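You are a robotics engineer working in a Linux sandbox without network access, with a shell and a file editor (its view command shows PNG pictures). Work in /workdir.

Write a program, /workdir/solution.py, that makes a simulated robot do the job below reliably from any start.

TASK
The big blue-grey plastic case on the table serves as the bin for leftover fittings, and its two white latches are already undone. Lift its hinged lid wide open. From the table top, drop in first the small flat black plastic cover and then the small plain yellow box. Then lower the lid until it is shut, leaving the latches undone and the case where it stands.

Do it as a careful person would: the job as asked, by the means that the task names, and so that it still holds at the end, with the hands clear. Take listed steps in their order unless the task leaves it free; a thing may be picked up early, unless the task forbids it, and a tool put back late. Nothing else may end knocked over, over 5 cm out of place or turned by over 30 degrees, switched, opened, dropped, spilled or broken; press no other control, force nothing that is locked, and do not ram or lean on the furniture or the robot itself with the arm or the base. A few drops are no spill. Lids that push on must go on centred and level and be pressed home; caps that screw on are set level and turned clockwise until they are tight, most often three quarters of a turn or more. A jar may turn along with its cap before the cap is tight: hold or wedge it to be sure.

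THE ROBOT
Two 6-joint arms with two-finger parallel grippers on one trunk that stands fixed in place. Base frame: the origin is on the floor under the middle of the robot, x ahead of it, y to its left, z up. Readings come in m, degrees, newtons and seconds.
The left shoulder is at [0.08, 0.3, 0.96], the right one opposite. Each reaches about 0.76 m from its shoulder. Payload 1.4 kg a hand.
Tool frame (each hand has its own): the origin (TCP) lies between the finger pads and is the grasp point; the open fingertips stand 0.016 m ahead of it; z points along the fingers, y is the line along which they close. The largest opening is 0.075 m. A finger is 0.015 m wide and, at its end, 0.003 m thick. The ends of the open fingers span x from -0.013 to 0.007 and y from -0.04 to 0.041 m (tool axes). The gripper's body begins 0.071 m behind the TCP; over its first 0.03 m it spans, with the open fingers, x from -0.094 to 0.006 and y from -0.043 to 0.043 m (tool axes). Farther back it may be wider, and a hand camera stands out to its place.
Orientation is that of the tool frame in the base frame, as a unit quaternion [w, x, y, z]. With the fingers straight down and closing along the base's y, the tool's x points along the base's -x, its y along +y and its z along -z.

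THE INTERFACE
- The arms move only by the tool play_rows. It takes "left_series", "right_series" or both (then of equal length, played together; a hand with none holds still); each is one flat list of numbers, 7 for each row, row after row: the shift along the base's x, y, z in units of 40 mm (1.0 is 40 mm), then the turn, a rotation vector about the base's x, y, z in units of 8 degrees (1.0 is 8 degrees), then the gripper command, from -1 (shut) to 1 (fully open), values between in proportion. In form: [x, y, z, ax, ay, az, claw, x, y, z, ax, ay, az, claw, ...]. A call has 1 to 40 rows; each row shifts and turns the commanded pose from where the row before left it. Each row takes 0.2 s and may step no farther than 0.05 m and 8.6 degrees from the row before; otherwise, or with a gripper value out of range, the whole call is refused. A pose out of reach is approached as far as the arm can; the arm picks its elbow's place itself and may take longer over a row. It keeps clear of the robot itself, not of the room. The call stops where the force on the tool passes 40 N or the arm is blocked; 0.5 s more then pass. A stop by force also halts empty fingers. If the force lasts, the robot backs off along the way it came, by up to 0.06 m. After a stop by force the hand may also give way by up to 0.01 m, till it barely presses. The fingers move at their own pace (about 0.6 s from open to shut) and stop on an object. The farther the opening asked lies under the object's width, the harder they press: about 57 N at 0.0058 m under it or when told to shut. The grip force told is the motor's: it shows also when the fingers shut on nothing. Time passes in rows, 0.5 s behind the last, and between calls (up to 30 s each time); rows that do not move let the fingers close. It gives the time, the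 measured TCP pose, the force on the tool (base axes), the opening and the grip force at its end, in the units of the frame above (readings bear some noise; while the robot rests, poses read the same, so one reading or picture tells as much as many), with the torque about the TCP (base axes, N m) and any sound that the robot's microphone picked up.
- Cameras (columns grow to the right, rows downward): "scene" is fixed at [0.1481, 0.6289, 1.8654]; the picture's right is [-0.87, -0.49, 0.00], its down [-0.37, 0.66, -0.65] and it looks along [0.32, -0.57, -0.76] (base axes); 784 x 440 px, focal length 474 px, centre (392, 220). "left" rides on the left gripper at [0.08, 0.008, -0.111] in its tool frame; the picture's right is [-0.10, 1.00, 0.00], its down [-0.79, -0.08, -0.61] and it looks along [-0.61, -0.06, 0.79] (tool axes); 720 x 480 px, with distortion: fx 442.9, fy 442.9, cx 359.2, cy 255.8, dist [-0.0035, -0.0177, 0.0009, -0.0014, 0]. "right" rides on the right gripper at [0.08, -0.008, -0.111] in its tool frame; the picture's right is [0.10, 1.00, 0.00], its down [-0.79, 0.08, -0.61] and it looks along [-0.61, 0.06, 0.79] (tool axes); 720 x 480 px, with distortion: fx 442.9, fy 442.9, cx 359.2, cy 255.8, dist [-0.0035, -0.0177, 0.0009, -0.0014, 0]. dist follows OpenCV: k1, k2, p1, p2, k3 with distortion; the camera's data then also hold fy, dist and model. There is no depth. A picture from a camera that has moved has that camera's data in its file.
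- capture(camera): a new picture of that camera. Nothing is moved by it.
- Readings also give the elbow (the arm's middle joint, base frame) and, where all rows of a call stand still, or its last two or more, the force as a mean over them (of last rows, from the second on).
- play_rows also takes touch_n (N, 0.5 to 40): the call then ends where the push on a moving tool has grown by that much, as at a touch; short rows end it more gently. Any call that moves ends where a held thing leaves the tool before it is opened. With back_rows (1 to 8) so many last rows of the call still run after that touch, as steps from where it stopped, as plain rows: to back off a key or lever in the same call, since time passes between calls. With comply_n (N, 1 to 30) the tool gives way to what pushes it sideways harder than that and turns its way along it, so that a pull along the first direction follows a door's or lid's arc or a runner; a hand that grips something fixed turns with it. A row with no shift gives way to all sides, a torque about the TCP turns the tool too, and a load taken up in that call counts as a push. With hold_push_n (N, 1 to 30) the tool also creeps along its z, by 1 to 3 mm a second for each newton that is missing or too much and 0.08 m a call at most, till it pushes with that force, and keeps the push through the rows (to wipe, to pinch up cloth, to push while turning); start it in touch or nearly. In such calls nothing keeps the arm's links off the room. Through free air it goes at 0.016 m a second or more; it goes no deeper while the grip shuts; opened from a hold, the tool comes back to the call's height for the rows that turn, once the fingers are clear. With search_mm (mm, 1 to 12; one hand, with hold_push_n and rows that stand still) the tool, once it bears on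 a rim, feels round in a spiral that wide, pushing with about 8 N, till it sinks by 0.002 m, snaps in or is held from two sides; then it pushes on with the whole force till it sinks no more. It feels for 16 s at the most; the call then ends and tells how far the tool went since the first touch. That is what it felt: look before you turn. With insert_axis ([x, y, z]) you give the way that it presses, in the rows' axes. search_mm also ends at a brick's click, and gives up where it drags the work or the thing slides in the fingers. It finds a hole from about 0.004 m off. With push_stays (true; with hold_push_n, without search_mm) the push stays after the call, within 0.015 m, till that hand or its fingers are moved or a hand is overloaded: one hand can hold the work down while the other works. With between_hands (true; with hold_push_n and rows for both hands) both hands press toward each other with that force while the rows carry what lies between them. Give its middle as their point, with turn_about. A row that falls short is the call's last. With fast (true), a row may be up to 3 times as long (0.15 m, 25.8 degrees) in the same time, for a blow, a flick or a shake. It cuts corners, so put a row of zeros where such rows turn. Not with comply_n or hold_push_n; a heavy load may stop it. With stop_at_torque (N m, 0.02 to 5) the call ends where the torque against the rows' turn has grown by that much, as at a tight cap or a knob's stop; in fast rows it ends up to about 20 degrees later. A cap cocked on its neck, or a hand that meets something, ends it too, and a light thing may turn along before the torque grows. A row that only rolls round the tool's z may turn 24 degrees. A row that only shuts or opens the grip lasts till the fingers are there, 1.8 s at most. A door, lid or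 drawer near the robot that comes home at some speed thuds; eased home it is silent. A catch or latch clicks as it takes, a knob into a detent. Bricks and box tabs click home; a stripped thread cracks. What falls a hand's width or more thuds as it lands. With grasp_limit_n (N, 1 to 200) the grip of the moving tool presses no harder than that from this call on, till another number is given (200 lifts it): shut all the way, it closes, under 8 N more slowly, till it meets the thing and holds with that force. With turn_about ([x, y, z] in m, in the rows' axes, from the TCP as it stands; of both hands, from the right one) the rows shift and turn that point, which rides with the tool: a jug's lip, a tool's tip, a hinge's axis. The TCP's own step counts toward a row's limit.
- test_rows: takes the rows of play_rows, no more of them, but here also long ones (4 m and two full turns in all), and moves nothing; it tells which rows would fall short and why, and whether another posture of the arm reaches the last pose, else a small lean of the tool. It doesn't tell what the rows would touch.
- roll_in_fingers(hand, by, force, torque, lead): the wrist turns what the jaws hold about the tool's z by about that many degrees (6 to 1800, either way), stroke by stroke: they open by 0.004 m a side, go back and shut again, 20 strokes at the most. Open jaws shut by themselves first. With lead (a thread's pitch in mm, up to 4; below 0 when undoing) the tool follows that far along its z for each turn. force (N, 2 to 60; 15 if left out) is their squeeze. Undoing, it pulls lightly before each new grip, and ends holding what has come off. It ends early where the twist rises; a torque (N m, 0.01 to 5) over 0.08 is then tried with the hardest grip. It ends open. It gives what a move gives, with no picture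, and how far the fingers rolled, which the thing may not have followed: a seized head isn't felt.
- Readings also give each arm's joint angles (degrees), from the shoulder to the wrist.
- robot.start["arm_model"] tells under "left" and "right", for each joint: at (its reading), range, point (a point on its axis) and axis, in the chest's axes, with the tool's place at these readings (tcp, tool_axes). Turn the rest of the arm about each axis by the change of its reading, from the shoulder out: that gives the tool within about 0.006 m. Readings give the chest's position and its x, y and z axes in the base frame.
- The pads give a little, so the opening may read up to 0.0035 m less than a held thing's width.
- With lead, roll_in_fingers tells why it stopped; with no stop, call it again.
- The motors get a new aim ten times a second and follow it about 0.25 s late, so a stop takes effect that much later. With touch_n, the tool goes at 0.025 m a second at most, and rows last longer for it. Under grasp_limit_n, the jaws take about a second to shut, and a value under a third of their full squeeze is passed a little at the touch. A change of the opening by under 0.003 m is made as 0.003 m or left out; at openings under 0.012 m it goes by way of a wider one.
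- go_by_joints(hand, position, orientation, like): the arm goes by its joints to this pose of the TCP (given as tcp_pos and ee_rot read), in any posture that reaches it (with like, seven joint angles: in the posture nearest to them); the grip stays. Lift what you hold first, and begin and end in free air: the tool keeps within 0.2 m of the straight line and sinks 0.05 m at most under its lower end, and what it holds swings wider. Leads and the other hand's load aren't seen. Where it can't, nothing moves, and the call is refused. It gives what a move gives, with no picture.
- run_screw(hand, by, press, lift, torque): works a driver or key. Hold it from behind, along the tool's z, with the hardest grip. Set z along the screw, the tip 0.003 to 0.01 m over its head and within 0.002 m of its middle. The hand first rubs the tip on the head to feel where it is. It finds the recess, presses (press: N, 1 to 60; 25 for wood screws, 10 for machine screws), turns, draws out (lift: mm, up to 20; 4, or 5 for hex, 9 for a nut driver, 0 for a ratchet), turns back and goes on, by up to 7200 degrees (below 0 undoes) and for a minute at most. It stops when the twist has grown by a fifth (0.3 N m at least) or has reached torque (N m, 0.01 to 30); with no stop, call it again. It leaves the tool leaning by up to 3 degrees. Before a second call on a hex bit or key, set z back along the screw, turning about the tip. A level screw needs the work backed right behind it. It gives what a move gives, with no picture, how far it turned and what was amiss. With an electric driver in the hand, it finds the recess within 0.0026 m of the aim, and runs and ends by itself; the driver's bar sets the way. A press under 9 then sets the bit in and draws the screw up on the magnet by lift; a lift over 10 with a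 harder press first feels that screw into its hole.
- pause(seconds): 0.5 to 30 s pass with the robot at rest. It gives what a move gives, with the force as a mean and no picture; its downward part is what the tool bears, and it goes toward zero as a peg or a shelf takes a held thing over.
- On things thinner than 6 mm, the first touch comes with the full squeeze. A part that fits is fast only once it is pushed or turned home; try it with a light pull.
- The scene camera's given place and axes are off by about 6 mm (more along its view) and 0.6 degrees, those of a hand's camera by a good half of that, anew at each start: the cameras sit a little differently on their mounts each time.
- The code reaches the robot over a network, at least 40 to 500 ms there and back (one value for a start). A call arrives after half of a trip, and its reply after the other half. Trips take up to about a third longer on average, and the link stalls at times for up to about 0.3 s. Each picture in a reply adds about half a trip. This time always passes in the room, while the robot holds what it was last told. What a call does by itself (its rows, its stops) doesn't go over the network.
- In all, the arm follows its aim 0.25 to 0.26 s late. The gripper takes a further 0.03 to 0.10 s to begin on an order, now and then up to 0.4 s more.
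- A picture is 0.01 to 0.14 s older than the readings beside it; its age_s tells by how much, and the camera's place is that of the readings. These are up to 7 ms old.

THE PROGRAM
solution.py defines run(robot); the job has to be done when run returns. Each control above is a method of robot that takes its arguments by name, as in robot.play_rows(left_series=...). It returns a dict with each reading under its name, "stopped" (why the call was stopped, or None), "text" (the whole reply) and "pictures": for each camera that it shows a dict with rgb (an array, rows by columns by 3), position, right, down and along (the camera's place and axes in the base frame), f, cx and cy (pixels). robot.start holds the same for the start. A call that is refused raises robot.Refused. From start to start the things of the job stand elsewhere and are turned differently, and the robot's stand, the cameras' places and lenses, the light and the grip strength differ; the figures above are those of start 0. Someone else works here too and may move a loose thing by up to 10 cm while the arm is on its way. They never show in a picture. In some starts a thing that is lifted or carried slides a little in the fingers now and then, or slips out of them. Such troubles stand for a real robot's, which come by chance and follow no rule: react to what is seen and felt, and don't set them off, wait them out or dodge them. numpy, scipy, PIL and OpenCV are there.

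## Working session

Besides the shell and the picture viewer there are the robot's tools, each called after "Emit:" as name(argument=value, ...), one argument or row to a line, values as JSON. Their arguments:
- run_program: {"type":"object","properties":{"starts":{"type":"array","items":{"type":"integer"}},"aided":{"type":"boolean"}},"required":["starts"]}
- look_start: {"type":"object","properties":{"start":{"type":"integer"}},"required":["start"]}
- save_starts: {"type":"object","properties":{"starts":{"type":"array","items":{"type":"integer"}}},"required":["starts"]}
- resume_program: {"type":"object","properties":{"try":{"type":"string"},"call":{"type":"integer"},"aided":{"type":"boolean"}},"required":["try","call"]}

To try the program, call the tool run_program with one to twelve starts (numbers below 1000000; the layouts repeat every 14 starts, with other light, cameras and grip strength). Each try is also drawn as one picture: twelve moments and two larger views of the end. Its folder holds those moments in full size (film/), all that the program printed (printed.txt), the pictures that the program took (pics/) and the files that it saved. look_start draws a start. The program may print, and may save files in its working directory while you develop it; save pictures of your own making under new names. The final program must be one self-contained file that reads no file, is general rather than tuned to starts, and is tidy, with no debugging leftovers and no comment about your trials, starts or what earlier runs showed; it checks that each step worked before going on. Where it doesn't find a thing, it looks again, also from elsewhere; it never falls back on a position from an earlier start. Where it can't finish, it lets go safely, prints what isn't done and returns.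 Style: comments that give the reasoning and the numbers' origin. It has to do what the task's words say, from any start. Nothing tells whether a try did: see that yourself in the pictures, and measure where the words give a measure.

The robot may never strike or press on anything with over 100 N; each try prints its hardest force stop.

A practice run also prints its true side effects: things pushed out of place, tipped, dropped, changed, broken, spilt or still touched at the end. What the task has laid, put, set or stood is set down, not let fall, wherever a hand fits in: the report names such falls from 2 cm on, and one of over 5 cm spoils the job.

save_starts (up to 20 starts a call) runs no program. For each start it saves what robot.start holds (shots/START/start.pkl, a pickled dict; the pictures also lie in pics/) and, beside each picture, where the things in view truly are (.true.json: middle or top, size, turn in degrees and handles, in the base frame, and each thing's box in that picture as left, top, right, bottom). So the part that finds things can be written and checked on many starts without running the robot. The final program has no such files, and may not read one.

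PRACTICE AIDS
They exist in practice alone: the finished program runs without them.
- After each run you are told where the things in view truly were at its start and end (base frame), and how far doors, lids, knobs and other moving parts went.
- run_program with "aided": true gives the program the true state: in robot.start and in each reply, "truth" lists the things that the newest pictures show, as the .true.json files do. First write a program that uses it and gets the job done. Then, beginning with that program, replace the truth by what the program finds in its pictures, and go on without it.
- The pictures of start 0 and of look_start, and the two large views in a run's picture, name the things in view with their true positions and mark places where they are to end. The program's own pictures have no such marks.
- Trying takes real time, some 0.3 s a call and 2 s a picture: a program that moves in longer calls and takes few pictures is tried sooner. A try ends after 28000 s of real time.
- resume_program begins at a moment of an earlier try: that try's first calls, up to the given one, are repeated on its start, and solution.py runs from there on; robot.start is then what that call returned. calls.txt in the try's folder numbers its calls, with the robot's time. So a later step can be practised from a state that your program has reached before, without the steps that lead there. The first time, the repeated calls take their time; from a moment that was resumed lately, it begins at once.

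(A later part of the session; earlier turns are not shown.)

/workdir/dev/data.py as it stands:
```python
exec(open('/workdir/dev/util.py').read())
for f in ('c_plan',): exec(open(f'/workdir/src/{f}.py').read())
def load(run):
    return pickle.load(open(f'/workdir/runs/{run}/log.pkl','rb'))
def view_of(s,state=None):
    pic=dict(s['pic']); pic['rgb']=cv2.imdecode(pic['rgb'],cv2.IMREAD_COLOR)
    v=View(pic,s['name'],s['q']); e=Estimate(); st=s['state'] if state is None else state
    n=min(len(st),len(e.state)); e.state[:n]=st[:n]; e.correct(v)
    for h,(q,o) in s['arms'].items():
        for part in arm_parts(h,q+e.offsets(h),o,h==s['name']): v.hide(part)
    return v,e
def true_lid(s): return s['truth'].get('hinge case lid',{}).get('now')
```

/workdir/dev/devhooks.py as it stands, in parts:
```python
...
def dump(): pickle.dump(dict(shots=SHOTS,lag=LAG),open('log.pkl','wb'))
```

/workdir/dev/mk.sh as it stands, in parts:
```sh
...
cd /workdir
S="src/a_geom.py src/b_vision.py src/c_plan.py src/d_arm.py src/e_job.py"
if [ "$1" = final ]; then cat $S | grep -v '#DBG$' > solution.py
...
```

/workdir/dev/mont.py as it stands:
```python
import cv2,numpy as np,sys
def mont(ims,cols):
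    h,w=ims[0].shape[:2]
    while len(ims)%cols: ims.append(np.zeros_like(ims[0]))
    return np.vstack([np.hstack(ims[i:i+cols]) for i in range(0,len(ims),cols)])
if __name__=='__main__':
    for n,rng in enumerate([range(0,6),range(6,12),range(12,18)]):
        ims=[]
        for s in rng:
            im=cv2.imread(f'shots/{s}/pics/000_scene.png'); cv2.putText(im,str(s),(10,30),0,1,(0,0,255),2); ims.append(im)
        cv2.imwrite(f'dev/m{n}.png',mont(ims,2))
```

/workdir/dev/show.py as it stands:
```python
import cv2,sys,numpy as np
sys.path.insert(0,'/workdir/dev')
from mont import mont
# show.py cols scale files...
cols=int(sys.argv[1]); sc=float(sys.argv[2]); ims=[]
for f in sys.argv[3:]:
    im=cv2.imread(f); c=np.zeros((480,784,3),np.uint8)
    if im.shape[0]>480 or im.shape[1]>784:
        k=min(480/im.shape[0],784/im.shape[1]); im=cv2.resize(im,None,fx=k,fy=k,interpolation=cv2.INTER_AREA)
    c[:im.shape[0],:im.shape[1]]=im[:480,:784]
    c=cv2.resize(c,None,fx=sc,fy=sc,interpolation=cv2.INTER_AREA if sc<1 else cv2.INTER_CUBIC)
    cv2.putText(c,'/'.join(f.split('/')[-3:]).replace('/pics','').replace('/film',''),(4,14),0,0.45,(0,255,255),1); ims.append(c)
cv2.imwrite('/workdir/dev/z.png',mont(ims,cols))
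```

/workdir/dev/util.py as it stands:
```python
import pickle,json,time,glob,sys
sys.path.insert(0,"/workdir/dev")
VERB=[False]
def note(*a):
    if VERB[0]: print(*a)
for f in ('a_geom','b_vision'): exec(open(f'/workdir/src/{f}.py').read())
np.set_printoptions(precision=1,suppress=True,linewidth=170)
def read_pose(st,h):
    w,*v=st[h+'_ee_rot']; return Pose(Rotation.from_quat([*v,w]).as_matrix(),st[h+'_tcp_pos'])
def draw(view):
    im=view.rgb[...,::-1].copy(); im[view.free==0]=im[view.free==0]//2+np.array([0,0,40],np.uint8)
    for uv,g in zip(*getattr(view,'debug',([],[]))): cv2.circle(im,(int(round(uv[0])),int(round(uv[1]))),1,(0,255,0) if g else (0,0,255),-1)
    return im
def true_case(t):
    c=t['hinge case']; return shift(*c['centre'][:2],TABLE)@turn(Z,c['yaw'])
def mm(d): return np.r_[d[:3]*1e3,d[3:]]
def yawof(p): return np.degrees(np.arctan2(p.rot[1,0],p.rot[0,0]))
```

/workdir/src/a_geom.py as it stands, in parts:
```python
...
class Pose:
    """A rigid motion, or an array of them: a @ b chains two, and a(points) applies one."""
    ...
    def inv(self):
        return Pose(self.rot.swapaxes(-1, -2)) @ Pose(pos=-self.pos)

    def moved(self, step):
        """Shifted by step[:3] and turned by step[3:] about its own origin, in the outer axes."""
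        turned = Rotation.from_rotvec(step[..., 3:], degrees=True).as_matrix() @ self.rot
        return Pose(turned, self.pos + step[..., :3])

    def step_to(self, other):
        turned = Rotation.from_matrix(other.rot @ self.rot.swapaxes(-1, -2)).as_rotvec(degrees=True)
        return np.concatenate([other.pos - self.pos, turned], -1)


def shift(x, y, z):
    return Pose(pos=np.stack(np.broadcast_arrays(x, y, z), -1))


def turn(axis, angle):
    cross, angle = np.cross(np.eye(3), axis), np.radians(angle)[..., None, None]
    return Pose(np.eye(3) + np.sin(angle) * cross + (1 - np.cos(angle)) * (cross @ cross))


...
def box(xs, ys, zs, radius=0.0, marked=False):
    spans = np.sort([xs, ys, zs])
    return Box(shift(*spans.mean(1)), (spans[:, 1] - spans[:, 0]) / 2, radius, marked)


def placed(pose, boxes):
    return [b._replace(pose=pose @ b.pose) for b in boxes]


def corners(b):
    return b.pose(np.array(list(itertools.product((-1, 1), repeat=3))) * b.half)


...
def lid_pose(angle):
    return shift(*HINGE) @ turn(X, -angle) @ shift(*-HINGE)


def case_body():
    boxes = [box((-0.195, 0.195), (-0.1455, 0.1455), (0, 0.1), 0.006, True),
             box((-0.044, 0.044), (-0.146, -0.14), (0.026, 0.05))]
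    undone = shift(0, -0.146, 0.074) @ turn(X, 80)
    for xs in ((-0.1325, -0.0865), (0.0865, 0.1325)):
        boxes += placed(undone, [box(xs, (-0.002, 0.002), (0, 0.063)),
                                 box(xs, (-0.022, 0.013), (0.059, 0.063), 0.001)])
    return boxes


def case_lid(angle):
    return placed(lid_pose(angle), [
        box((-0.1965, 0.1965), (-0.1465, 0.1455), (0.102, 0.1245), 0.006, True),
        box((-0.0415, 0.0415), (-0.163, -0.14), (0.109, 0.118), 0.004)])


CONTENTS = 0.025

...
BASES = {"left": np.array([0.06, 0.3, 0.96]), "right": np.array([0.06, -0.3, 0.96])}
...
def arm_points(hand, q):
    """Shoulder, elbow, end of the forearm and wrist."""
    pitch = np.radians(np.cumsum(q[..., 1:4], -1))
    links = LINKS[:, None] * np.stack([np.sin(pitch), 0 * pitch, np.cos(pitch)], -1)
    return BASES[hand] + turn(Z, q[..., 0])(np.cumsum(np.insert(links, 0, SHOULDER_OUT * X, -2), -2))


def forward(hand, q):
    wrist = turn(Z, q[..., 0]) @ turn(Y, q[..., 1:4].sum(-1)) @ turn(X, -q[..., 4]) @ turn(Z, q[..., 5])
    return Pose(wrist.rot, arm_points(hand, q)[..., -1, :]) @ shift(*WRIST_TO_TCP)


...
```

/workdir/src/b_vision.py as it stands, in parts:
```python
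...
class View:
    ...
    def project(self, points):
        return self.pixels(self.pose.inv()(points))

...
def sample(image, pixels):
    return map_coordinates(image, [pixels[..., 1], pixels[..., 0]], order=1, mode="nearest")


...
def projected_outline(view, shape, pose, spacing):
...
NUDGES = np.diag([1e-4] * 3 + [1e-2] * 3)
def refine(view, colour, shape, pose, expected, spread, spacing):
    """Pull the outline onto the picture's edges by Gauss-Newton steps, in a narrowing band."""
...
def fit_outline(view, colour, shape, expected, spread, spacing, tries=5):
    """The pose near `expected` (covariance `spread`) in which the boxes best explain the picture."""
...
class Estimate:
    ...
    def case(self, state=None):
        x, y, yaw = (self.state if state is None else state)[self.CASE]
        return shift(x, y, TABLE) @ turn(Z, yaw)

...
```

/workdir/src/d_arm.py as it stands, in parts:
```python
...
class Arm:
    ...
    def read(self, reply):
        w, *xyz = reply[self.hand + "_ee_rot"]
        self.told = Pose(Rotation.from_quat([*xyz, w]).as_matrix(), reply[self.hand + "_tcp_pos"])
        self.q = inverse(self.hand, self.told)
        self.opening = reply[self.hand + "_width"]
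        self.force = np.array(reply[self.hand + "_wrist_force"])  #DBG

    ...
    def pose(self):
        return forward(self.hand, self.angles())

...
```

View /workdir/dev/z.png

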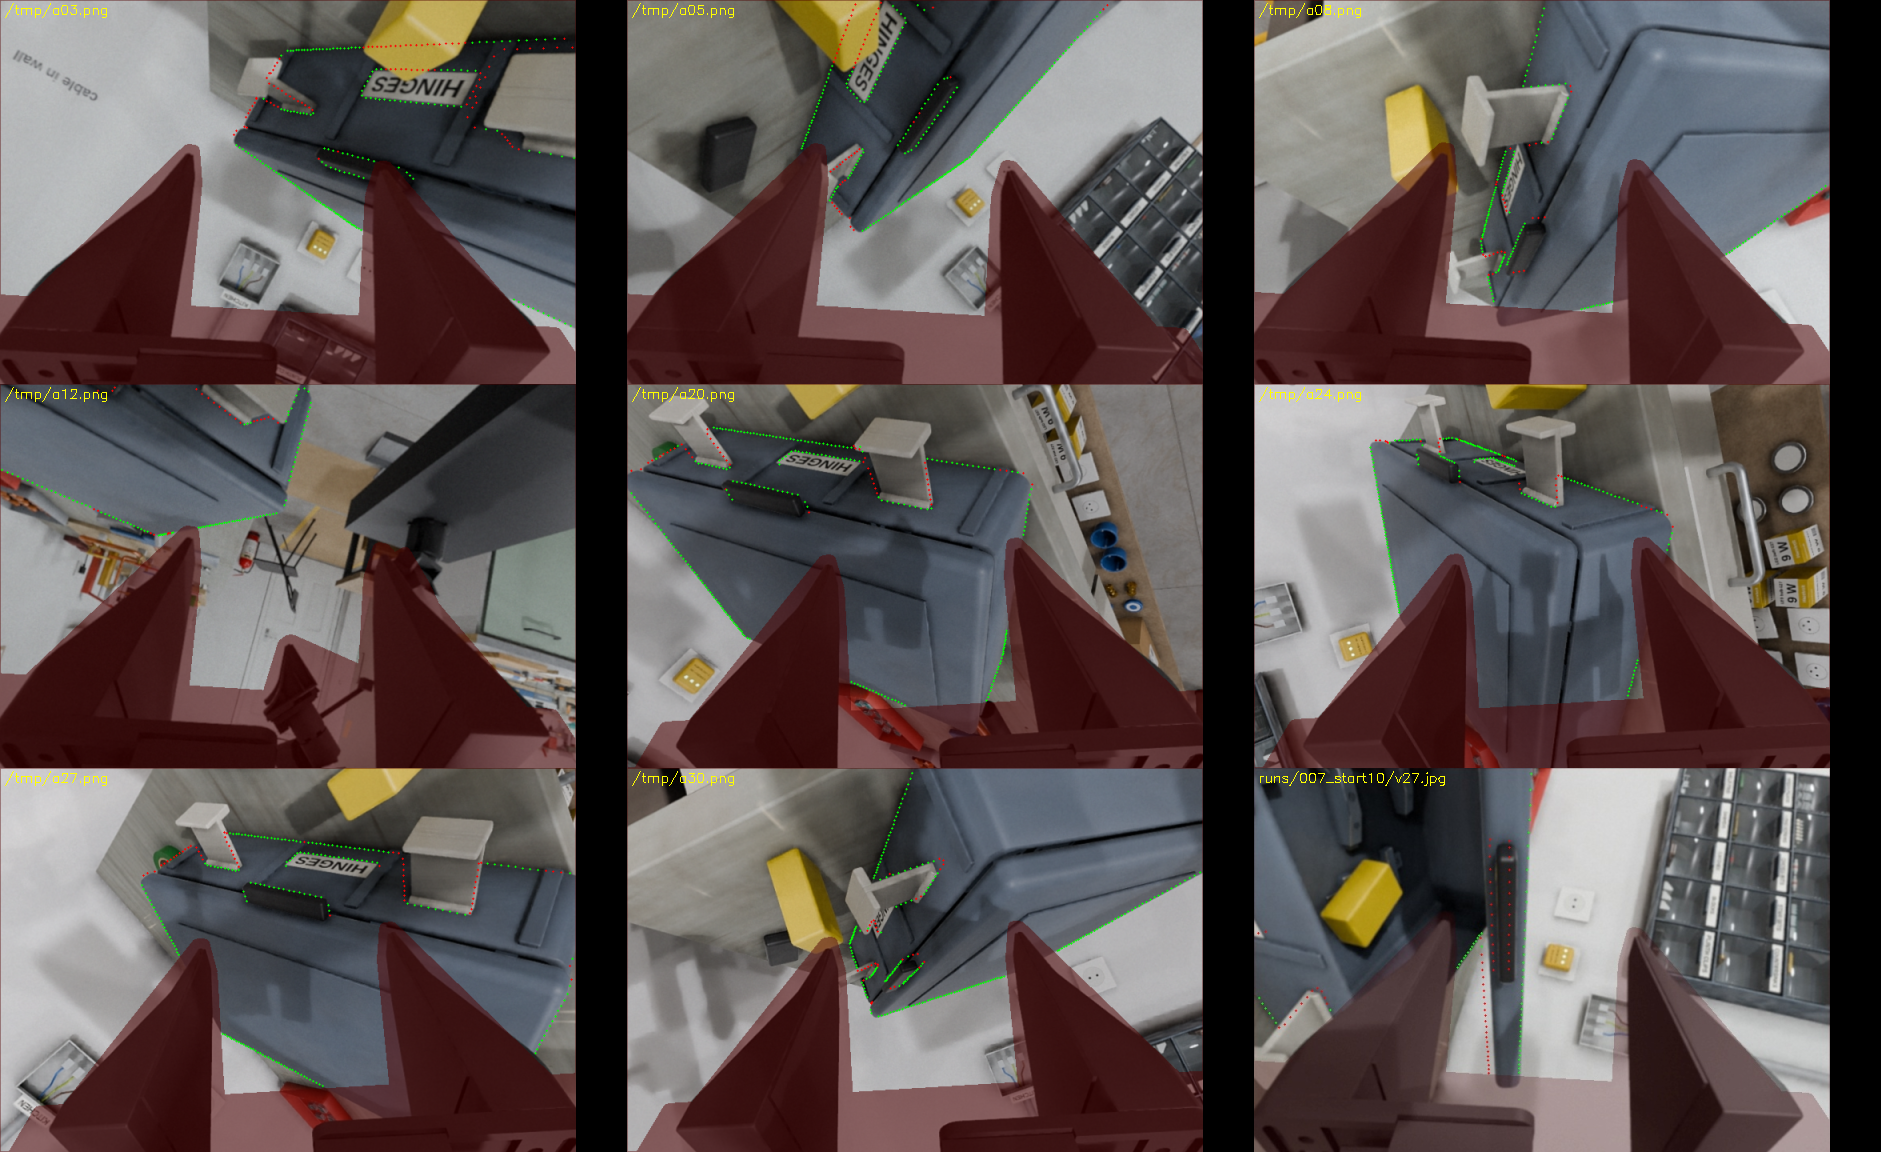

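```bash
cd /workdir; cat > dev/ba2.py <<'EOF'
exec(open('/workdir/dev/data.py').read())
from scipy.spatial import cKDTree
D=dict(bu=195,bv=145.5,br=6,lu=196.5,lf=146.5,lb=145.5,l0=102,l1=124.5,lr=6,tu=41.5,tv=163,t0=109,t1=118,
 su=44,sv=146,s0=26,s1=50,a0=86.5,a1=132.5,at0=-2,at1=2,ab=0,h0=-22,h1=13,k0=59,k1=63,pu=155,pv=105,pz=126)
def model(D,ang):
    g={k:x/1e3 for k,x in D.items()}; G=type('G',(),g)
    b=[box((-G.bu,G.bu),(-G.bv,G.bv),(0,.1),G.br,True),box((-G.su,G.su),(-G.sv,-.14),(G.s0,G.s1))]
    und=shift(0,-.146,.074)@turn(X,80)
    for xs in ((-G.a1,-G.a0),(G.a0,G.a1)):
        b+=placed(und,[box(xs,(G.at0,G.at1),(G.ab,G.k1)),box(xs,(G.h0,G.h1),(G.k0,G.k1),.001)])
    b+=placed(lid_pose(ang),[box((-G.lu,G.lu),(-G.lf,G.lb),(G.l0,G.l1),G.lr,True),box((-G.tu,G.tu),(-G.tv,-.14),(G.t0,G.t1),.004)])
    return b
views=[]
for run in ('008_start5','008_start8','008_start10','008_start17','007_start10'):
    sh=load(run)['shots']
    for i,s in enumerate(sh):
        if s['name']=='scene': continue
        ang=true_lid(s) or 0
        v,e=view_of(s,sh[min(i+1,len(sh)-1)]['state']); v.rgb=None; v.maps={'blue':v.maps['blue']}
        f=fit_outline(v,'blue',partial(outline,model(D,ang)),e.case(),np.diag([.006]*3+[1]*3)**2,.005,2)
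        if f.matches>45 and f.share>.45: views.append([v,f.pose,f.pose,ang,run,i])
print(len(views))
def obs_of(v,parts,A,band):
    pts,pix,inw=projected_outline(v,partial(outline,parts),A,.004)
    off=np.arange(-band-2,band+2.1,.5); lines=pix[:,None]+off[:,None]*inw[:,None]; sw=inw[:,None,::-1]*(1.5,-1.5)
    pr=np.mean([sample(v.maps['blue'],lines+k*sw) for k in(-1,0,1)],0); fr=(sample(v.free,lines)>.99).all(1)
    rise=pr[:,8:]-pr[:,:-8]; off=off[4:-4]; peak=off[rise.argmax(1)]; rise=rise*(abs(off-peak[:,None])<=2); st=rise.max(1)
    cr=np.maximum(rise-.7*st[:,None],1e-9); miss=cr@off/cr.sum(1); k=fr&(st>.2)&(abs(peak)<band)
    return (pix+miss[:,None]*inw)[k],inw[k],A.inv()(pts)[k]
def resid(v,A,parts,obs,on,op):
    pts,pix,inw=projected_outline(v,partial(outline,parts),A,.002)
    d,j=cKDTree(np.c_[pix,inw*30,A.inv()(pts)*1000]).query(np.c_[obs,on*30,op*1000]); return ((obs-pix[j])*inw[j]).sum(1),d<14
keys=[k for k in D if k not in('bu','pu','pv','pz')]; m=len(keys); S=np.array([.01]*3+[2]*3)
for it,band in enumerate([8,8,6,5,4,4]):
    H=np.zeros((m,m)); g=np.zeros(m); sh=[]
    for V in views:
        v,A,A0,ang=V[:4]; parts=model(D,ang)
        f=refine(v,'blue',partial(outline,parts),A,A0,np.diag(S**2),.005); A=V[1]=f.pose; sh.append(f.share)
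        a=obs_of(v,parts,A,band); r,ok=resid(v,A,parts,*a); cols=[]
        for k in keys:
            D2=dict(D); D2[k]+=.3; r2,o2=resid(v,A,model(D2,ang),*a); cols.append((r2-r)/.3); ok&=o2&(abs(r2-r)<3)
        for n in NUDGES:
            r2,o2=resid(v,A.moved(n),parts,*a); cols.append((r2-r)/n.sum()); ok&=o2&(abs(r2-r)<3)
        J=np.array(cols).T; w=ok/(1+(r/(band*.4))**2); Hf=J.T@(J*w[:,None]); gf=J.T@(w*r)
        Hi=np.linalg.inv(Hf[m:,m:]+np.diag(S**-2.)); H+=Hf[:m,:m]-Hf[:m,m:]@Hi@Hf[m:,:m]; g+=gf[:m]-Hf[:m,m:]@Hi@gf[m:]
    x=-np.linalg.solve(H+np.eye(m)/.4**2,g)
    for k,dx in zip(keys,x): D[k]+=dx
    print(it,round(np.mean(sh),3),{k:round(float(x),1) for k,x in D.items()} if it in(0,3,5) else '',flush=True)
print(dict(zip(keys,np.round(np.diag(np.linalg.inv(H+np.eye(m)*1e-2))**.5,2).tolist())))
pickle.dump((D,[(V[4],V[5],V[1].rot,V[1].pos) for V in views]),open('dev/dim2.pkl','wb'))
EOF
time python3 dev/ba2.py
```

```text
111
0 0.839 {'bu': 195.0, 'bv': 145.3, 'br': 5.7, 'lu': 196.5, 'lf': 145.5, 'lb': 145.0, 'l0': 102.8, 'l1': 124.7, 'lr': 6.0, 'tu': 41.1, 'tv': 162.6, 't0': 108.6, 't1': 118.4, 'su': 43.9, 'sv': 146.2, 's0': 26.4, 's1': 50.0, 'a0': 87.1, 'a1': 132.4, 'at0': -4.2, 'at1': 1.5, 'ab': -0.6, 'h0': -22.2, 'h1': 12.4, 'k0': 57.7, 'k1': 62.4, 'pu': 155.0, 'pv': 105.0, 'pz': 126.0}
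1 0.85 
2 0.862 
3 0.866 {'bu': 195.0, 'bv': 144.2, 'br': 4.4, 'lu': 197.2, 'lf': 144.4, 'lb': 145.9, 'l0': 103.7, 'l1': 124.7, 'lr': 5.9, 'tu': 41.3, 'tv': 161.0, 't0': 108.0, 't1': 118.0, 'su': 44.1, 'sv': 145.8, 's0': 26.5, 's1': 49.8, 'a0': 88.1, 'a1': 132.4, 'at0': -7.8, 'at1': 0.8, 'ab': -2.3, 'h0': -22.6, 'h1': 10.9, 'k0': 53.7, 'k1': 61.4, 'pu': 155.0, 'pv': 105.0, 'pz': 126.0}
4 0.867 
5 0.869 {'bu': 195.0, 'bv': 143.8, 'br': 4.3, 'lu': 197.5, 'lf': 143.9, 'lb': 146.4, 'l0': 103.9, 'l1': 124.7, 'lr': 5.9, 'tu': 41.6, 'tv': 160.3, 't0': 107.8, 't1': 118.1, 'su': 44.2, 'sv': 145.3, 's0': 26.5, 's1': 49.8, 'a0': 88.4, 'a1': 132.7, 'at0': -8.4, 'at1': 1.0, 'ab': -2.8, 'h0': -23.0, 'h1': 10.5, 'k0': 52.3, 'k1': 60.6, 'pu': 155.0, 'pv': 105.0, 'pz': 126.0}
{'bv': 0.02, 'br': 0.03, 'lu': 0.03, 'lf': 0.06, 'lb': 0.06, 'l0': 0.05, 'l1': 0.03, 'lr': 0.08, 'tu': 0.05, 'tv': 0.06, 't0': 0.04, 't1': 0.03, 'su': 0.04, 'sv': 0.04, 's0': 0.05, 's1': 0.04, 'a0': 0.03, 'a1': 0.03, 'at0': 0.04, 'at1': 0.04, 'ab': 0.05, 'h0': 0.05, 'h1': 0.05, 'k0': 0.11, 'k1': 0.08}
real	4m36.996s
user	4m35.317s
sys	0m1.551s
```

```bash
cd /workdir; cat > dev/t2.py <<'EOF'
src=open('/workdir/dev/ba2.py').read().split('views=[]')[0]; exec(src)
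D,poses=pickle.load(open('dev/dim2.pkl','rb'))
P={(r,i):Pose(R,p) for r,i,R,p in poses}
ims=[]
for run,i in (('008_start5',8),('008_start5',24),('008_start5',27),('008_start5',30),('008_start5',20),('007_start10',26)):
    sh=load(run)['shots']; v,e=view_of(sh[i],sh[min(i+1,len(sh)-1)]['state']); A=P[run,i]; ang=true_lid(sh[i])
    c=v.project(A((-.11,-.175,.08)) if run[2]=='8' else (A@lid_pose(ang))((0,-.15,.11))); K=3; w,h=110,90
    M=np.array([[K,0,-K*(c[0]-w)],[0,K,-K*(c[1]-h)]]); im=cv2.warpAffine(v.rgb[...,::-1],M,(2*w*K,2*h*K),flags=cv2.INTER_CUBIC)
    im=(255*(im/255)**.75).astype(np.uint8)
    for b in model(D,ang)[2:]:
        cs=v.project(A(corners(b)))@M[:,:2].T+M[:,2]
        for a in range(8):
            for k in (1,2,4):
                if not a&k: cv2.line(im,tuple(np.int32(cs[a])),tuple(np.int32(cs[a|k])),(0,0,255),1,cv2.LINE_AA)
    ims.append(im)
from mont import mont
cv2.imwrite('dev/z.png',mont(ims,3))
EOF
python3 dev/t2.py
```

```text
(no output)
```

View /workdir/dev/z.png

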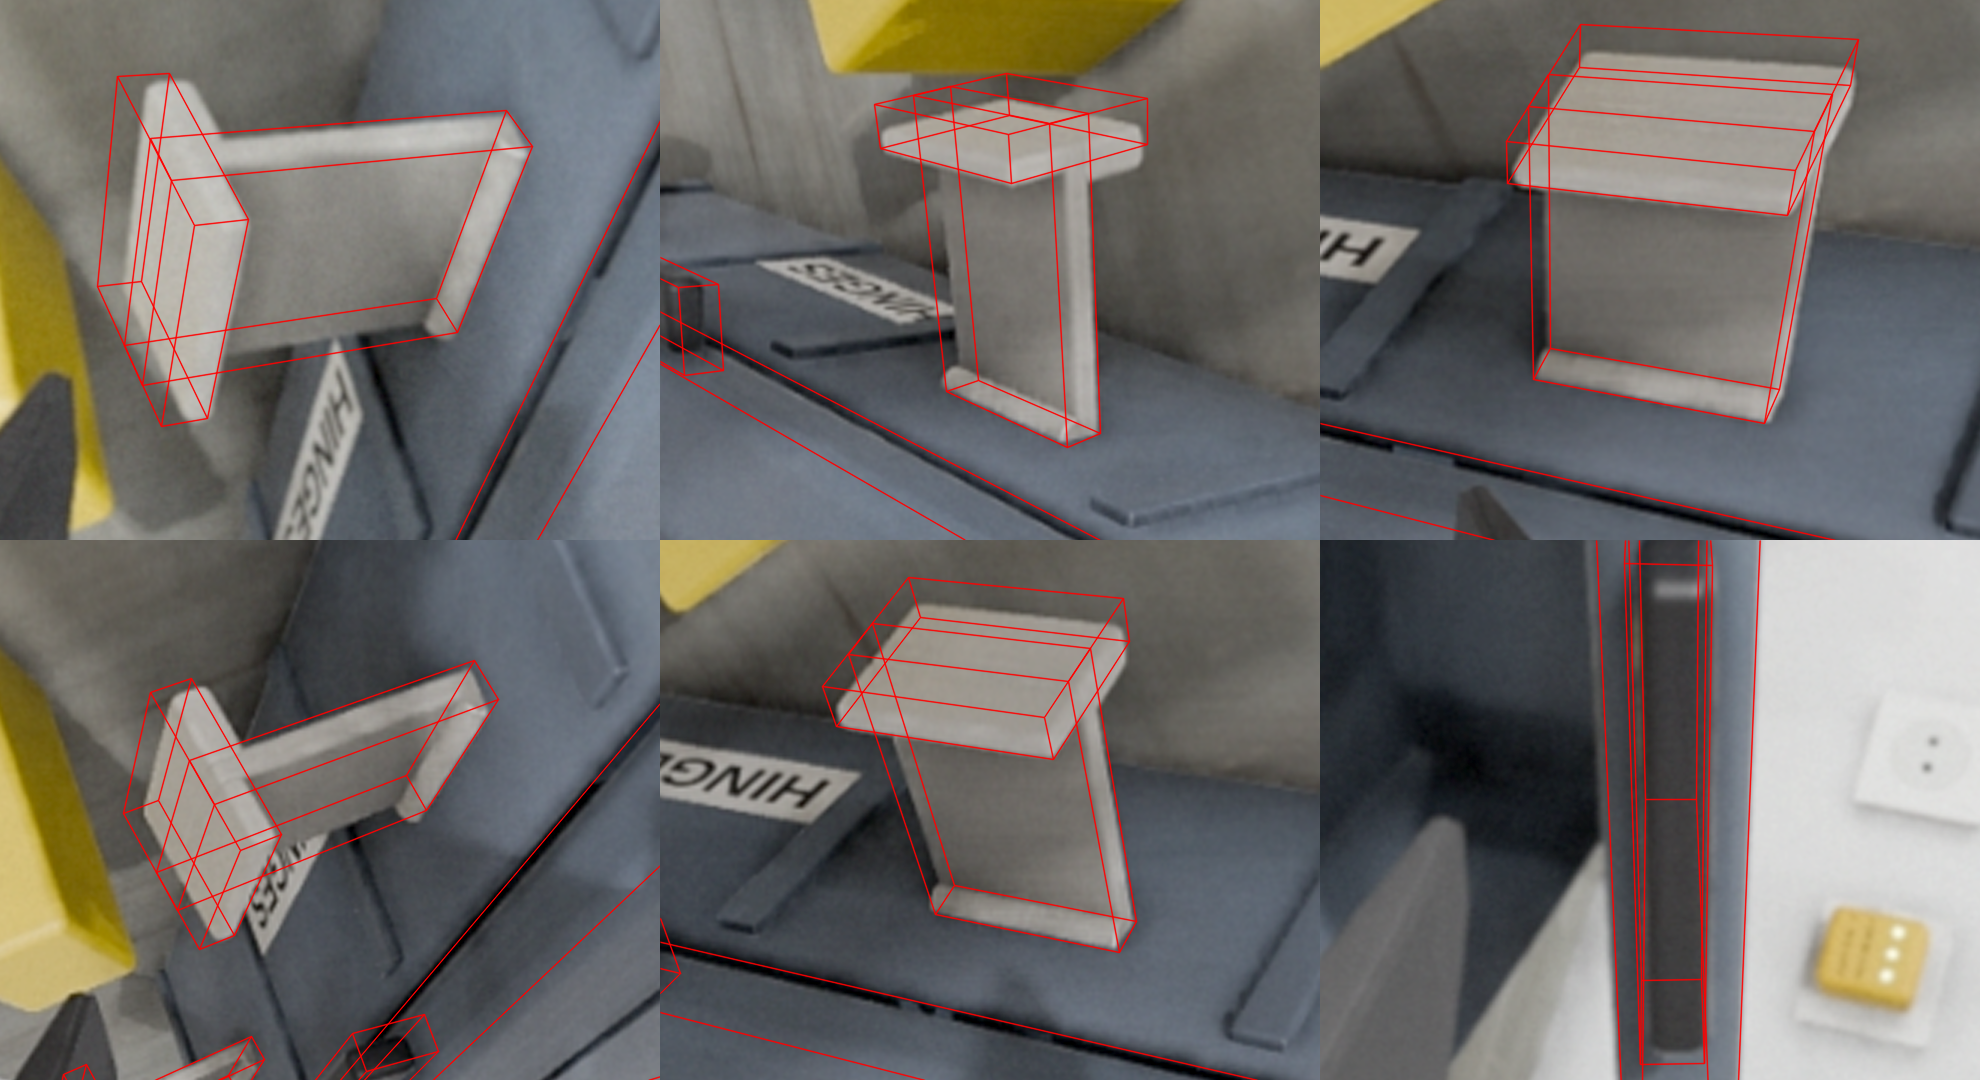

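```bash
cd /workdir; python3 - <<'EOF'
import re
p='src/a_geom.py'; s=open(p).read()
a=s.index('def case_body'); b=s.index('CONTENTS =')
s=s[:a]+'''def case_body():
    boxes = [box((-0.195, 0.195), (-0.144, 0.144), (0, 0.1), 0.005, True),
             box((-0.044, 0.044), (-0.1455, -0.14), (0.0265, 0.05))]
    undone = shift(0, -0.146, 0.074) @ turn(X, 80)
    for xs in ((-0.1325, -0.088), (0.088, 0.1325)):
        boxes += placed(undone, [box(xs, (-0.008, 0.001), (-0.003, 0.055), 0.001),
                                 box(xs, (-0.023, 0.0105), (0.052, 0.058), 0.001)])
    return boxes


def case_lid(angle):
    return placed(lid_pose(angle), [
        box((-0.197, 0.197), (-0.144, 0.146), (0.104, 0.1245), 0.006, True),
        box((-0.0415, 0.0415), (-0.1605, -0.138), (0.108, 0.118), 0.004)])


'''+s[b:]
open(p,'w').write(s)
EOF
cat > dev/arm1.py <<'EOF'
exec(open('/workdir/dev/data.py').read())
out=[]
for run in sys.argv[2:]:
    sh=load(run)['shots']
    for i,s in enumerate(sh):
        if s['name']=='scene': continue
        ang=true_lid(s) or 0
        v,e=view_of(s,sh[min(i+1,len(sh)-1)]['state'])
        f=fit_outline(v,'blue',partial(outline,case_body()+case_lid(ang)),e.case(),np.diag([.008]*3+[1.5]*3)**2,.005,3)
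        if f.matches>45 and f.share>.5:
            rel=v.pose.inv()@f.pose
            W=np.zeros((6,6)); W[:3,:3]=W[3:,3:]=v.pose.rot.T
            c=true_case(s['truth'])
            out.append(dict(run=run,i=i,name=s['name'],q=s['q'],told=(v.told.rot,v.told.pos),rel=(rel.rot,rel.pos),W=W@f.weight@W.T,share=f.share,n=f.matches,case=(c.rot,c.pos),mount=e.state[e.MOUNT[s['name']]]))
print(len(out),np.mean([o['share'] for o in out])); pickle.dump(out,open(sys.argv[1],'wb'))
EOF
time python3 dev/arm1.py dev/arm.pkl 008_start5 008_start8 008_start10 008_start17
python3 - <<'EOF'
import pickle,numpy as np
np.set_printoptions(precision=2,suppress=True,linewidth=170)
L=pickle.load(open('/workdir/runs/008_start5/log.pkl','rb'))
print(len(L['lag'])); print(L['shots'][-1]['state'][21:], L['shots'][-1]['truth']['hinge case'])
EOF
```

```text
96 0.8671459698761744
40
[ 0.18  0.29  0.52  1.38 -1.75  1.7  -0.18 -0.45  0.39  3.42 -1.25  0.12] {'name': 'hinge case', 'centre': [0.57, 0.11, 0.93], 'size': [0.39, 0.29, 0.1], 'yaw': -30.0, 'tilt': 0, 'foot_top_z': [0.88, 0.98]}
real	0m47.051s
user	0m45.934s
sys	0m1.434s
```

```bash
cd /workdir; cat > dev/arm2.py <<'EOF'
exec(open('/workdir/dev/data.py').read())
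from scipy.optimize import least_squares
np.set_printoptions(precision=2)
O=pickle.load(open('dev/arm.pkl','rb'))
def axes_pts(hand,q):
    P=arm_points(hand,q); Rz=turn(Z,q[0]); Rp=Rz@turn(Y,q[1:4].sum()); T=forward(hand,q)
    ax=[Z,Rz(Y),Rz(Y),Rz(Y),-Rp(X),T.rot[:,2]]; pt=[BASES[hand],P[0],P[1],P[2],P[3],P[3]]
    return np.array(ax),np.array(pt),P,T
def torque(hand,q):
    ax,pt,P,T=axes_pts(hand,q)
    ms=[(1.0,(P[0]+P[1])/2,1),(0.8,(P[1]+P[2])/2,2),(0.4,(P[2]+P[3])/2,3),(0.35,P[3],4),(0.7,T((-.03,0,-.09)),5)]
    t=np.zeros(6)
    for m,c,j in ms: t[:j+1]+=(np.cross(c-pt[:j+1],-9.81*m*Z)*ax[:j+1]).sum(1)
    return t
# last direction of each joint
for run in {o['run'] for o in O}:
    L=load(run)['lag']
    for o in O:
        if o['run']!=run: continue
        k=min((l for l in L if l[0]==o['name']),key=lambda l:abs(l[3]-o['q']).max())
        aims=[k[1]]+k[2]; o['dir']=np.sign(aims[-1]-aims[max(len(aims)-4,0)]); o['lag']=aims[-1]-o['q']; o['tau']=torque(o['name'],o['q'])
groups=sorted({(o['run'],o['name']) for o in O})
def fit(mode,show=False):
    nG=len(groups)
    def unpack(x): return x[:12*nG].reshape(nG,12),x[12*nG:]
    def res(x,raw=False):
        G,c=unpack(x); R=[]; raws=[]
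        for o in O:
            g=G[groups.index((o['run'],o['name']))]; dq=g[:6].copy()
            if 'sag' in mode: dq+=c[:6]*o['tau']
            if 'dir' in mode: dq+=c[6:12]*o['dir']
            if 'lag' in mode: dq+=c[12:18]*o['lag']
            if 'gain' in mode: dq+=c[18:24]*(o['q']-[0,20,90,20,0,0])/50
            told=Pose(*o['told']); cam=forward(o['name'],o['q']+dq)@forward(o['name'],o['q']).inv()@told@Pose().moved(o['mount']+g[6:]*[1e-3,1e-3,1e-3,1,1,1])
            pred=cam.inv()@Pose(*o['case']); r=pred.step_to(Pose(*o['rel']))
            C=np.linalg.inv(np.linalg.inv(o['W']+np.diag([1/.05**2]*3+[1/10**2]*3))+np.diag([.0005**2]*3+[.08**2]*3))
            R.append(np.linalg.cholesky(C).T@r)
            tcp=told.inv()(forward(o['name'],o['q']).pos); raws.append((pred.inv()(tcp)-Pose(*o['rel']).inv()(tcp))*1e3)
        if raw: return np.array(R),np.array(raws)
        return np.r_[np.concatenate(R),(G/([4]*6+[.7]*3+[.15]*3)).ravel(),c/3]
    s=least_squares(res,np.zeros(12*nG+24),loss='soft_l1',f_scale=2,max_nfev=8); R,raws=res(s.x,True); G,c=unpack(s.x)
    print(mode,'cost',round(s.cost),'rms',np.sqrt((R**2).mean()).round(2),'tcp err med',np.median(abs(raws),0),'90%',np.percentile(abs(raws),90,0)); print(c.reshape(4,6),flush=True)
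    if show: print(G)
fit('',True); fit('sag',True); fit('sag dir'); fit('sag lag'); fit('sag gain')
EOF
time python3 dev/arm2.py
```

```text
 cost 1070 rms 2.73 tcp err med [1.68 1.3  1.38] 90% [3.97 3.89 3.99]
[[0. 0. 0. 0. 0. 0.]
 [0. 0. 0. 0. 0. 0.]
 [0. 0. 0. 0. 0. 0.]
 [0. 0. 0. 0. 0. 0.]]
[[ 1.06 -1.5  -0.03  0.89 -0.22 -0.58 -0.07 -0.03 -0.32  0.12 -0.01 -0.01]
 [-1.12 -0.03  0.52  1.63  1.18  2.77 -0.08  0.64 -0.21 -0.31 -0.22 -0.1 ]
 [-1.46 -1.51  0.63  1.2   0.07  2.46 -0.06 -0.12 -0.36  0.08 -0.08  0.31]
 [ 1.    1.13 -1.63  2.82 -4.12 -2.62  0.08  0.34  1.03  0.12  0.11 -0.12]
 [ 1.13  0.72 -0.15  1.37 -1.73  1.73 -0.03  0.28  0.35  0.2  -0.01  0.08]
 [-0.11  1.15 -1.08  3.26 -1.14 -0.53 -0.35 -0.17  0.7   0.23  0.02  0.11]
 [-0.22  0.66 -0.87  1.5   1.35  0.01  0.05 -0.31 -0.72  0.13  0.05 -0.01]
 [ 0.06  0.86 -0.84  1.87 -1.24 -2.36 -0.13 -0.4  -0.03 -0.08  0.07 -0.02]]
sag cost 1614 rms 3.33 tcp err med [1.68 1.74 2.16] 90% [4.59 4.19 6.49]
[[-0.    0.02 -0.01  0.84 -0.05  0.08]
 [ 0.    0.    0.    0.    0.    0.  ]
 [ 0.    0.    0.    0.    0.    0.  ]
 [ 0.    0.    0.    0.    0.    0.  ]]
[[ 0.48 -0.5  -0.62 -0.43  0.12 -0.1   0.04  0.04 -0.04 -0.29  0.3   0.06]
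 [-0.99 -0.24  0.53  0.73  0.97  1.93  0.03  0.09 -0.12 -0.3  -0.55  1.64]
 [-0.27 -0.57 -0.47 -0.23 -0.23  0.17 -0.02  0.04 -0.03 -0.26 -0.15  0.08]
 [ 0.66  0.57  0.28  0.33 -3.35 -1.81 -0.   -0.04  0.07  0.25  0.39 -1.71]
 [ 1.04  0.26  0.31  0.62 -1.44  0.98 -0.02  0.07  0.08  0.5  -0.46  0.69]
 [-0.2   0.43  0.43  1.32 -1.04 -0.31 -0.06  0.08  0.12  0.22  0.12 -0.06]
 [-0.22  0.04 -0.14  0.57  1.37  0.04 -0.06  0.02 -0.11  0.17 -0.05  0.1 ]
 [ 0.02  0.28  0.    0.51 -1.24 -1.41 -0.06 -0.02  0.1  -0.03  0.5  -0.97]]
sag dir cost 1440 rms 3.11 tcp err med [1.56 1.54 2.23] 90% [4.59 4.11 6.03]
[[ 0.    0.02 -0.01  0.82  0.06  0.04]
 [-0.14 -0.08 -0.04  0.05 -0.02 -0.06]
 [ 0.    0.    0.    0.    0.    0.  ]
 [ 0.    0.    0.    0.    0.    0.  ]]
sag lag cost 1494 rms 3.16 tcp err med [1.67 1.77 2.14] 90% [4.77 3.92 6.22]
[[ 0.    0.03 -0.01  0.81  0.08  0.04]
 [-0.    0.    0.   -0.   -0.    0.  ]
 [-0.48 -0.04 -0.01  0.03  0.08 -0.27]
 [ 0.    0.    0.    0.    0.    0.  ]]
sag gain cost 1447 rms 3.06 tcp err med [1.3  1.69 1.76] 90% [4.25 4.11 5.47]
[[ 0.    0.11 -0.11  1.   -0.   -0.05]
 [ 0.   -0.   -0.    0.    0.    0.  ]
 [ 0.    0.   -0.    0.   -0.   -0.  ]
 [-0.25 -0.01  0.79  0.8  -0.16 -0.08]]
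real	4m55.743s
user	4m59.031s
sys	0m0.082s
```

```bash
cd /workdir; python3 - <<'EOF'
s=open('dev/arm2.py').read()
s=s[:s.index('def fit(')]+'''
def raw(o,d):
    told=Pose(*o['told']); cam=forward(o['name'],o['q']+d[:6])@forward(o['name'],o['q']).inv()@told@Pose().moved(o['mount']+d[6:12]*[1e-3,1e-3,1e-3,1,1,1])
    pred=cam.inv()@shift(*d[12:15]*1e-3)@Pose(*o['case']); tcp=told.inv()(forward(o['name'],o['q']).pos)
    return np.r_[o['L']@pred.step_to(Pose(*o['rel'])),(pred.inv()(tcp)-Pose(*o['rel']).inv()(tcp))*1e3]
for o in O:
    C=np.linalg.inv(np.linalg.inv(o['W']+np.diag([1/.05**2]*3+[1/10**2]*3))+np.diag([.0005**2]*3+[.08**2]*3)); o['L']=np.linalg.cholesky(C).T
nG=len(groups); NC=24
def design(o,mode):
    A=np.zeros((15,nG*21+NC)); g=groups.index((o['run'],o['name'])); A[:,g*21:g*21+15]=np.eye(15); k=nG*21
    if 'own' in mode: A[:6,g*21+15:g*21+21]=np.diag(o['tau'])
    if 'sag' in mode: A[:6,k:k+6]=np.diag(o['tau'])
    if 'dir' in mode: A[:6,k+6:k+12]=np.diag(o['dir'])
    if 'lag' in mode: A[:6,k+12:k+18]=np.diag(o['lag'])
    if 'gain' in mode: A[:6,k+18:k+24]=np.diag((o['q']-[0,20,90,20,0,0])/50)
    return A
def fit(mode,show=False):
    x=np.zeros(nG*21+NC); pr=np.r_[np.tile([4]*6+[.7]*3+[.15]*3+[3 if 'base' in mode else .3]*3+[.5]*6,nG),[3]*NC]**-2.
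    for it in range(5):
        H=np.diag(pr); g=pr*x; R=[]
        for o in O:
            A=design(o,mode); d=A@x; r=raw(o,d)
            if it<2: o['J']=np.array([(raw(o,d+.01*e)-r)[:6]/.01 for e in np.eye(15)]).T
            J=o['J']@A; w=1/np.sqrt(1+(r[:6]/2)**2) if it else np.ones(6)
            H=H+J.T*w@J; g=g+J.T@(w*r[:6]); R.append(r)
        x-=np.linalg.solve(H,g)
    R=np.array(R); print('==',mode,'rms',np.sqrt((R[:,:6]**2).mean()).round(2),'tcp err med',np.median(abs(R[:,6:]),0),'90%',np.percentile(abs(R[:,6:]),90,0))
    c=x[nG*21:].reshape(4,6); print(c[abs(c).sum(1)>0],flush=True)
    if show: print(x[:nG*21].reshape(nG,21)[:,[0,1,2,3,4,5]+list(range(12,21))])
if __name__=='__main__':
    print(np.std([o['tau'] for o in O],0),np.mean([o['tau'] for o in O],0))
    fit(''); fit('sag',True); fit('sag dir'); fit('sag lag'); fit('sag gain'); fit('sag base',True); fit('sag own',True); fit('sag own dir gain base')
'''
open('dev/arm2.py','w').write(s)
EOF
time python3 dev/arm2.py
```

```text
[0.   2.07 0.33 0.25 0.2  0.05] [ 0.    5.33  5.14  0.73 -0.08  0.  ]
==  rms 2.36 tcp err med [1.47 1.18 1.19] 90% [3.69 3.79 3.75]
[]
== sag rms 2.26 tcp err med [1.35 1.37 1.14] 90% [3.69 3.91 3.45]
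[[ 0.   -0.01  0.24  0.12 -0.09 -0.6 ]]
[[ 1.62 -2.2   0.15  0.02 -0.77  0.04  0.   -0.    0.    0.    0.    0.    0.    0.    0.  ]
 [-1.03  0.28 -1.05  1.66  1.15  3.05 -0.18  0.21 -0.1   0.    0.    0.    0.    0.    0.  ]
 [ 0.59 -1.1  -0.31  0.57 -0.81  5.49  0.   -0.01 -0.    0.    0.    0.    0.    0.    0.  ]
 [ 1.03  1.36 -3.29  3.1  -4.15 -2.75 -0.87 -0.38 -0.37  0.    0.    0.    0.    0.    0.  ]
 [ 1.17  1.   -1.79  1.61 -1.84  1.78 -0.64 -0.36 -0.07  0.    0.    0.    0.    0.    0.  ]
 [ 0.02  1.13 -2.44  3.44 -1.22 -0.45 -1.47  0.24 -0.28  0.    0.    0.    0.    0.    0.  ]
 [-0.15  0.85 -2.28  1.55  1.27  0.02  0.03 -0.    0.11  0.    0.    0.    0.    0.    0.  ]
 [ 0.07  0.89 -2.28  2.05 -1.21 -2.45 -0.93 -0.13 -0.32  0.    0.    0.    0.    0.    0.  ]]
== sag dir rms 2.03 tcp err med [1.16 1.21 1.04] 90% [3.62 3.64 3.19]
[[ 0.   -0.02  0.24  0.1   0.11 -1.66]
 [-0.16 -0.04 -0.01  0.02 -0.03 -0.08]]
== sag lag rms 2.08 tcp err med [1.13 1.24 0.99] 90% [3.45 3.52 3.16]
[[ 0.   -0.01  0.19  0.1   0.01 -1.41]
 [-0.52 -0.04  0.02 -0.08 -0.03 -0.28]]
== sag gain rms 2.14 tcp err med [1.23 1.06 1.14] 90% [3.77 3.15 3.32]
[[ 0.   -0.13  0.19  0.54  0.47 -2.51]
 [-0.18  1.29  0.73  0.58  0.14 -0.09]]
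== sag base rms 1.84 tcp err med [1.18 0.93 0.98] 90% [3.32 2.52 2.48]
[[0.   0.02 0.03 0.13 0.29 0.16]]
[[  1.54  -2.19   1.03   0.02  -0.79  -0.03   0.36  -0.18   0.3    0.     0.     0.     0.     0.     0.  ]
 [ -0.73  -0.09   0.95   1.01   1.1    3.25  -3.14   2.7   -4.03   0.     0.     0.     0.     0.     0.  ]
 [  0.46  -1.16   0.66   0.56  -0.78   5.36   0.15  -0.74   0.1    0.     0.     0.     0.     0.     0.  ]
 [  1.19  -0.07   0.45   1.8   -4.09  -2.67  -6.6   -2.49  -5.25   0.     0.     0.     0.     0.     0.  ]
 [  0.63   0.29   0.71   0.9   -1.76   1.26  -5.5   -1.97  -4.03   0.     0.     0.     0.     0.     0.  ]
 [  0.76  -0.19   1.26   2.16  -1.05   0.02 -11.74   3.35  -6.94   0.     0.     0.     0.     0.     0.  ]
 [ -0.22   0.46  -1.19   1.78   1.37  -0.05  -1.14   0.86   0.84   0.     0.     0.     0.     0.     0.  ]
 [  0.43  -0.04   0.82   0.92  -1.23  -2.22  -6.63  -0.19  -5.53   0.     0.     0.     0.     0.     0.  ]]
== sag own rms 2.18 tcp err med [1.45 1.32 1.12] 90% [3.56 3.85 3.23]
[[ 0.   -0.03  0.27  0.03 -0.04 -0.57]]
[[ 1.61 -2.    0.03  0.07 -0.77  0.04  0.   -0.    0.    0.   -0.07  0.    0.   -0.    0.  ]
 [-1.09 -0.45 -0.61  1.31  1.28  3.03 -0.3   0.12 -0.16  0.    0.09 -0.06  0.5   0.32 -0.12]
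 [ 0.59 -0.87 -0.31  0.63 -0.81  5.48  0.   -0.01 -0.    0.   -0.05 -0.02  0.01 -0.    0.  ]
 [ 1.02  1.52 -3.99  3.34 -4.14 -2.77 -0.78 -0.32 -0.32  0.    0.    0.09 -0.14 -0.09 -0.17]
 [ 1.01  0.64 -2.81  1.96 -1.6   1.65 -0.79 -0.2  -0.11  0.    0.04  0.16  0.02  0.8  -0.1 ]
 [ 0.04  1.63 -2.42  3.44 -1.25 -0.49 -1.3   0.36 -0.23  0.   -0.04 -0.04 -0.07 -0.63  0.18]
 [-0.27  0.67 -1.3   1.77  1.38 -0.07 -0.2   0.1   0.03  0.    0.04 -0.21 -0.22  0.1   0.24]
 [ 0.06  1.14 -2.98  2.15 -1.21 -2.47 -0.77 -0.01 -0.26  0.   -0.01  0.09 -0.09 -0.51 -0.05]]
== sag own dir gain base rms 1.58 tcp err med [0.95 0.77 0.7 ] 90% [3.02 2.23 2.72]
[[ 0.    0.01  0.05  0.37  0.71  1.28]
 [-0.15 -0.06 -0.04 -0.   -0.03 -0.04]
 [ 0.31  0.53  0.53  0.45  0.25  0.07]]
real	0m20.548s
user	0m20.373s
sys	0m0.151s
```

```bash
cd /workdir; python3 - <<'EOF'
exec(open('/workdir/dev/data.py').read())
sh=load('007_start10')['shots']
for i in (7,14,15,16,22,23):
    cv2.imwrite(f'/tmp/a{i:02d}.png',cv2.imdecode(sh[i]['pic']['rgb'],1)[...,::-1])
EOF
python3 dev/show.py 3 0.85 /tmp/a07.png /tmp/a14.png /tmp/a15.png /tmp/a16.png /tmp/a22.png /tmp/a23.png
```

```text
(no output)
```

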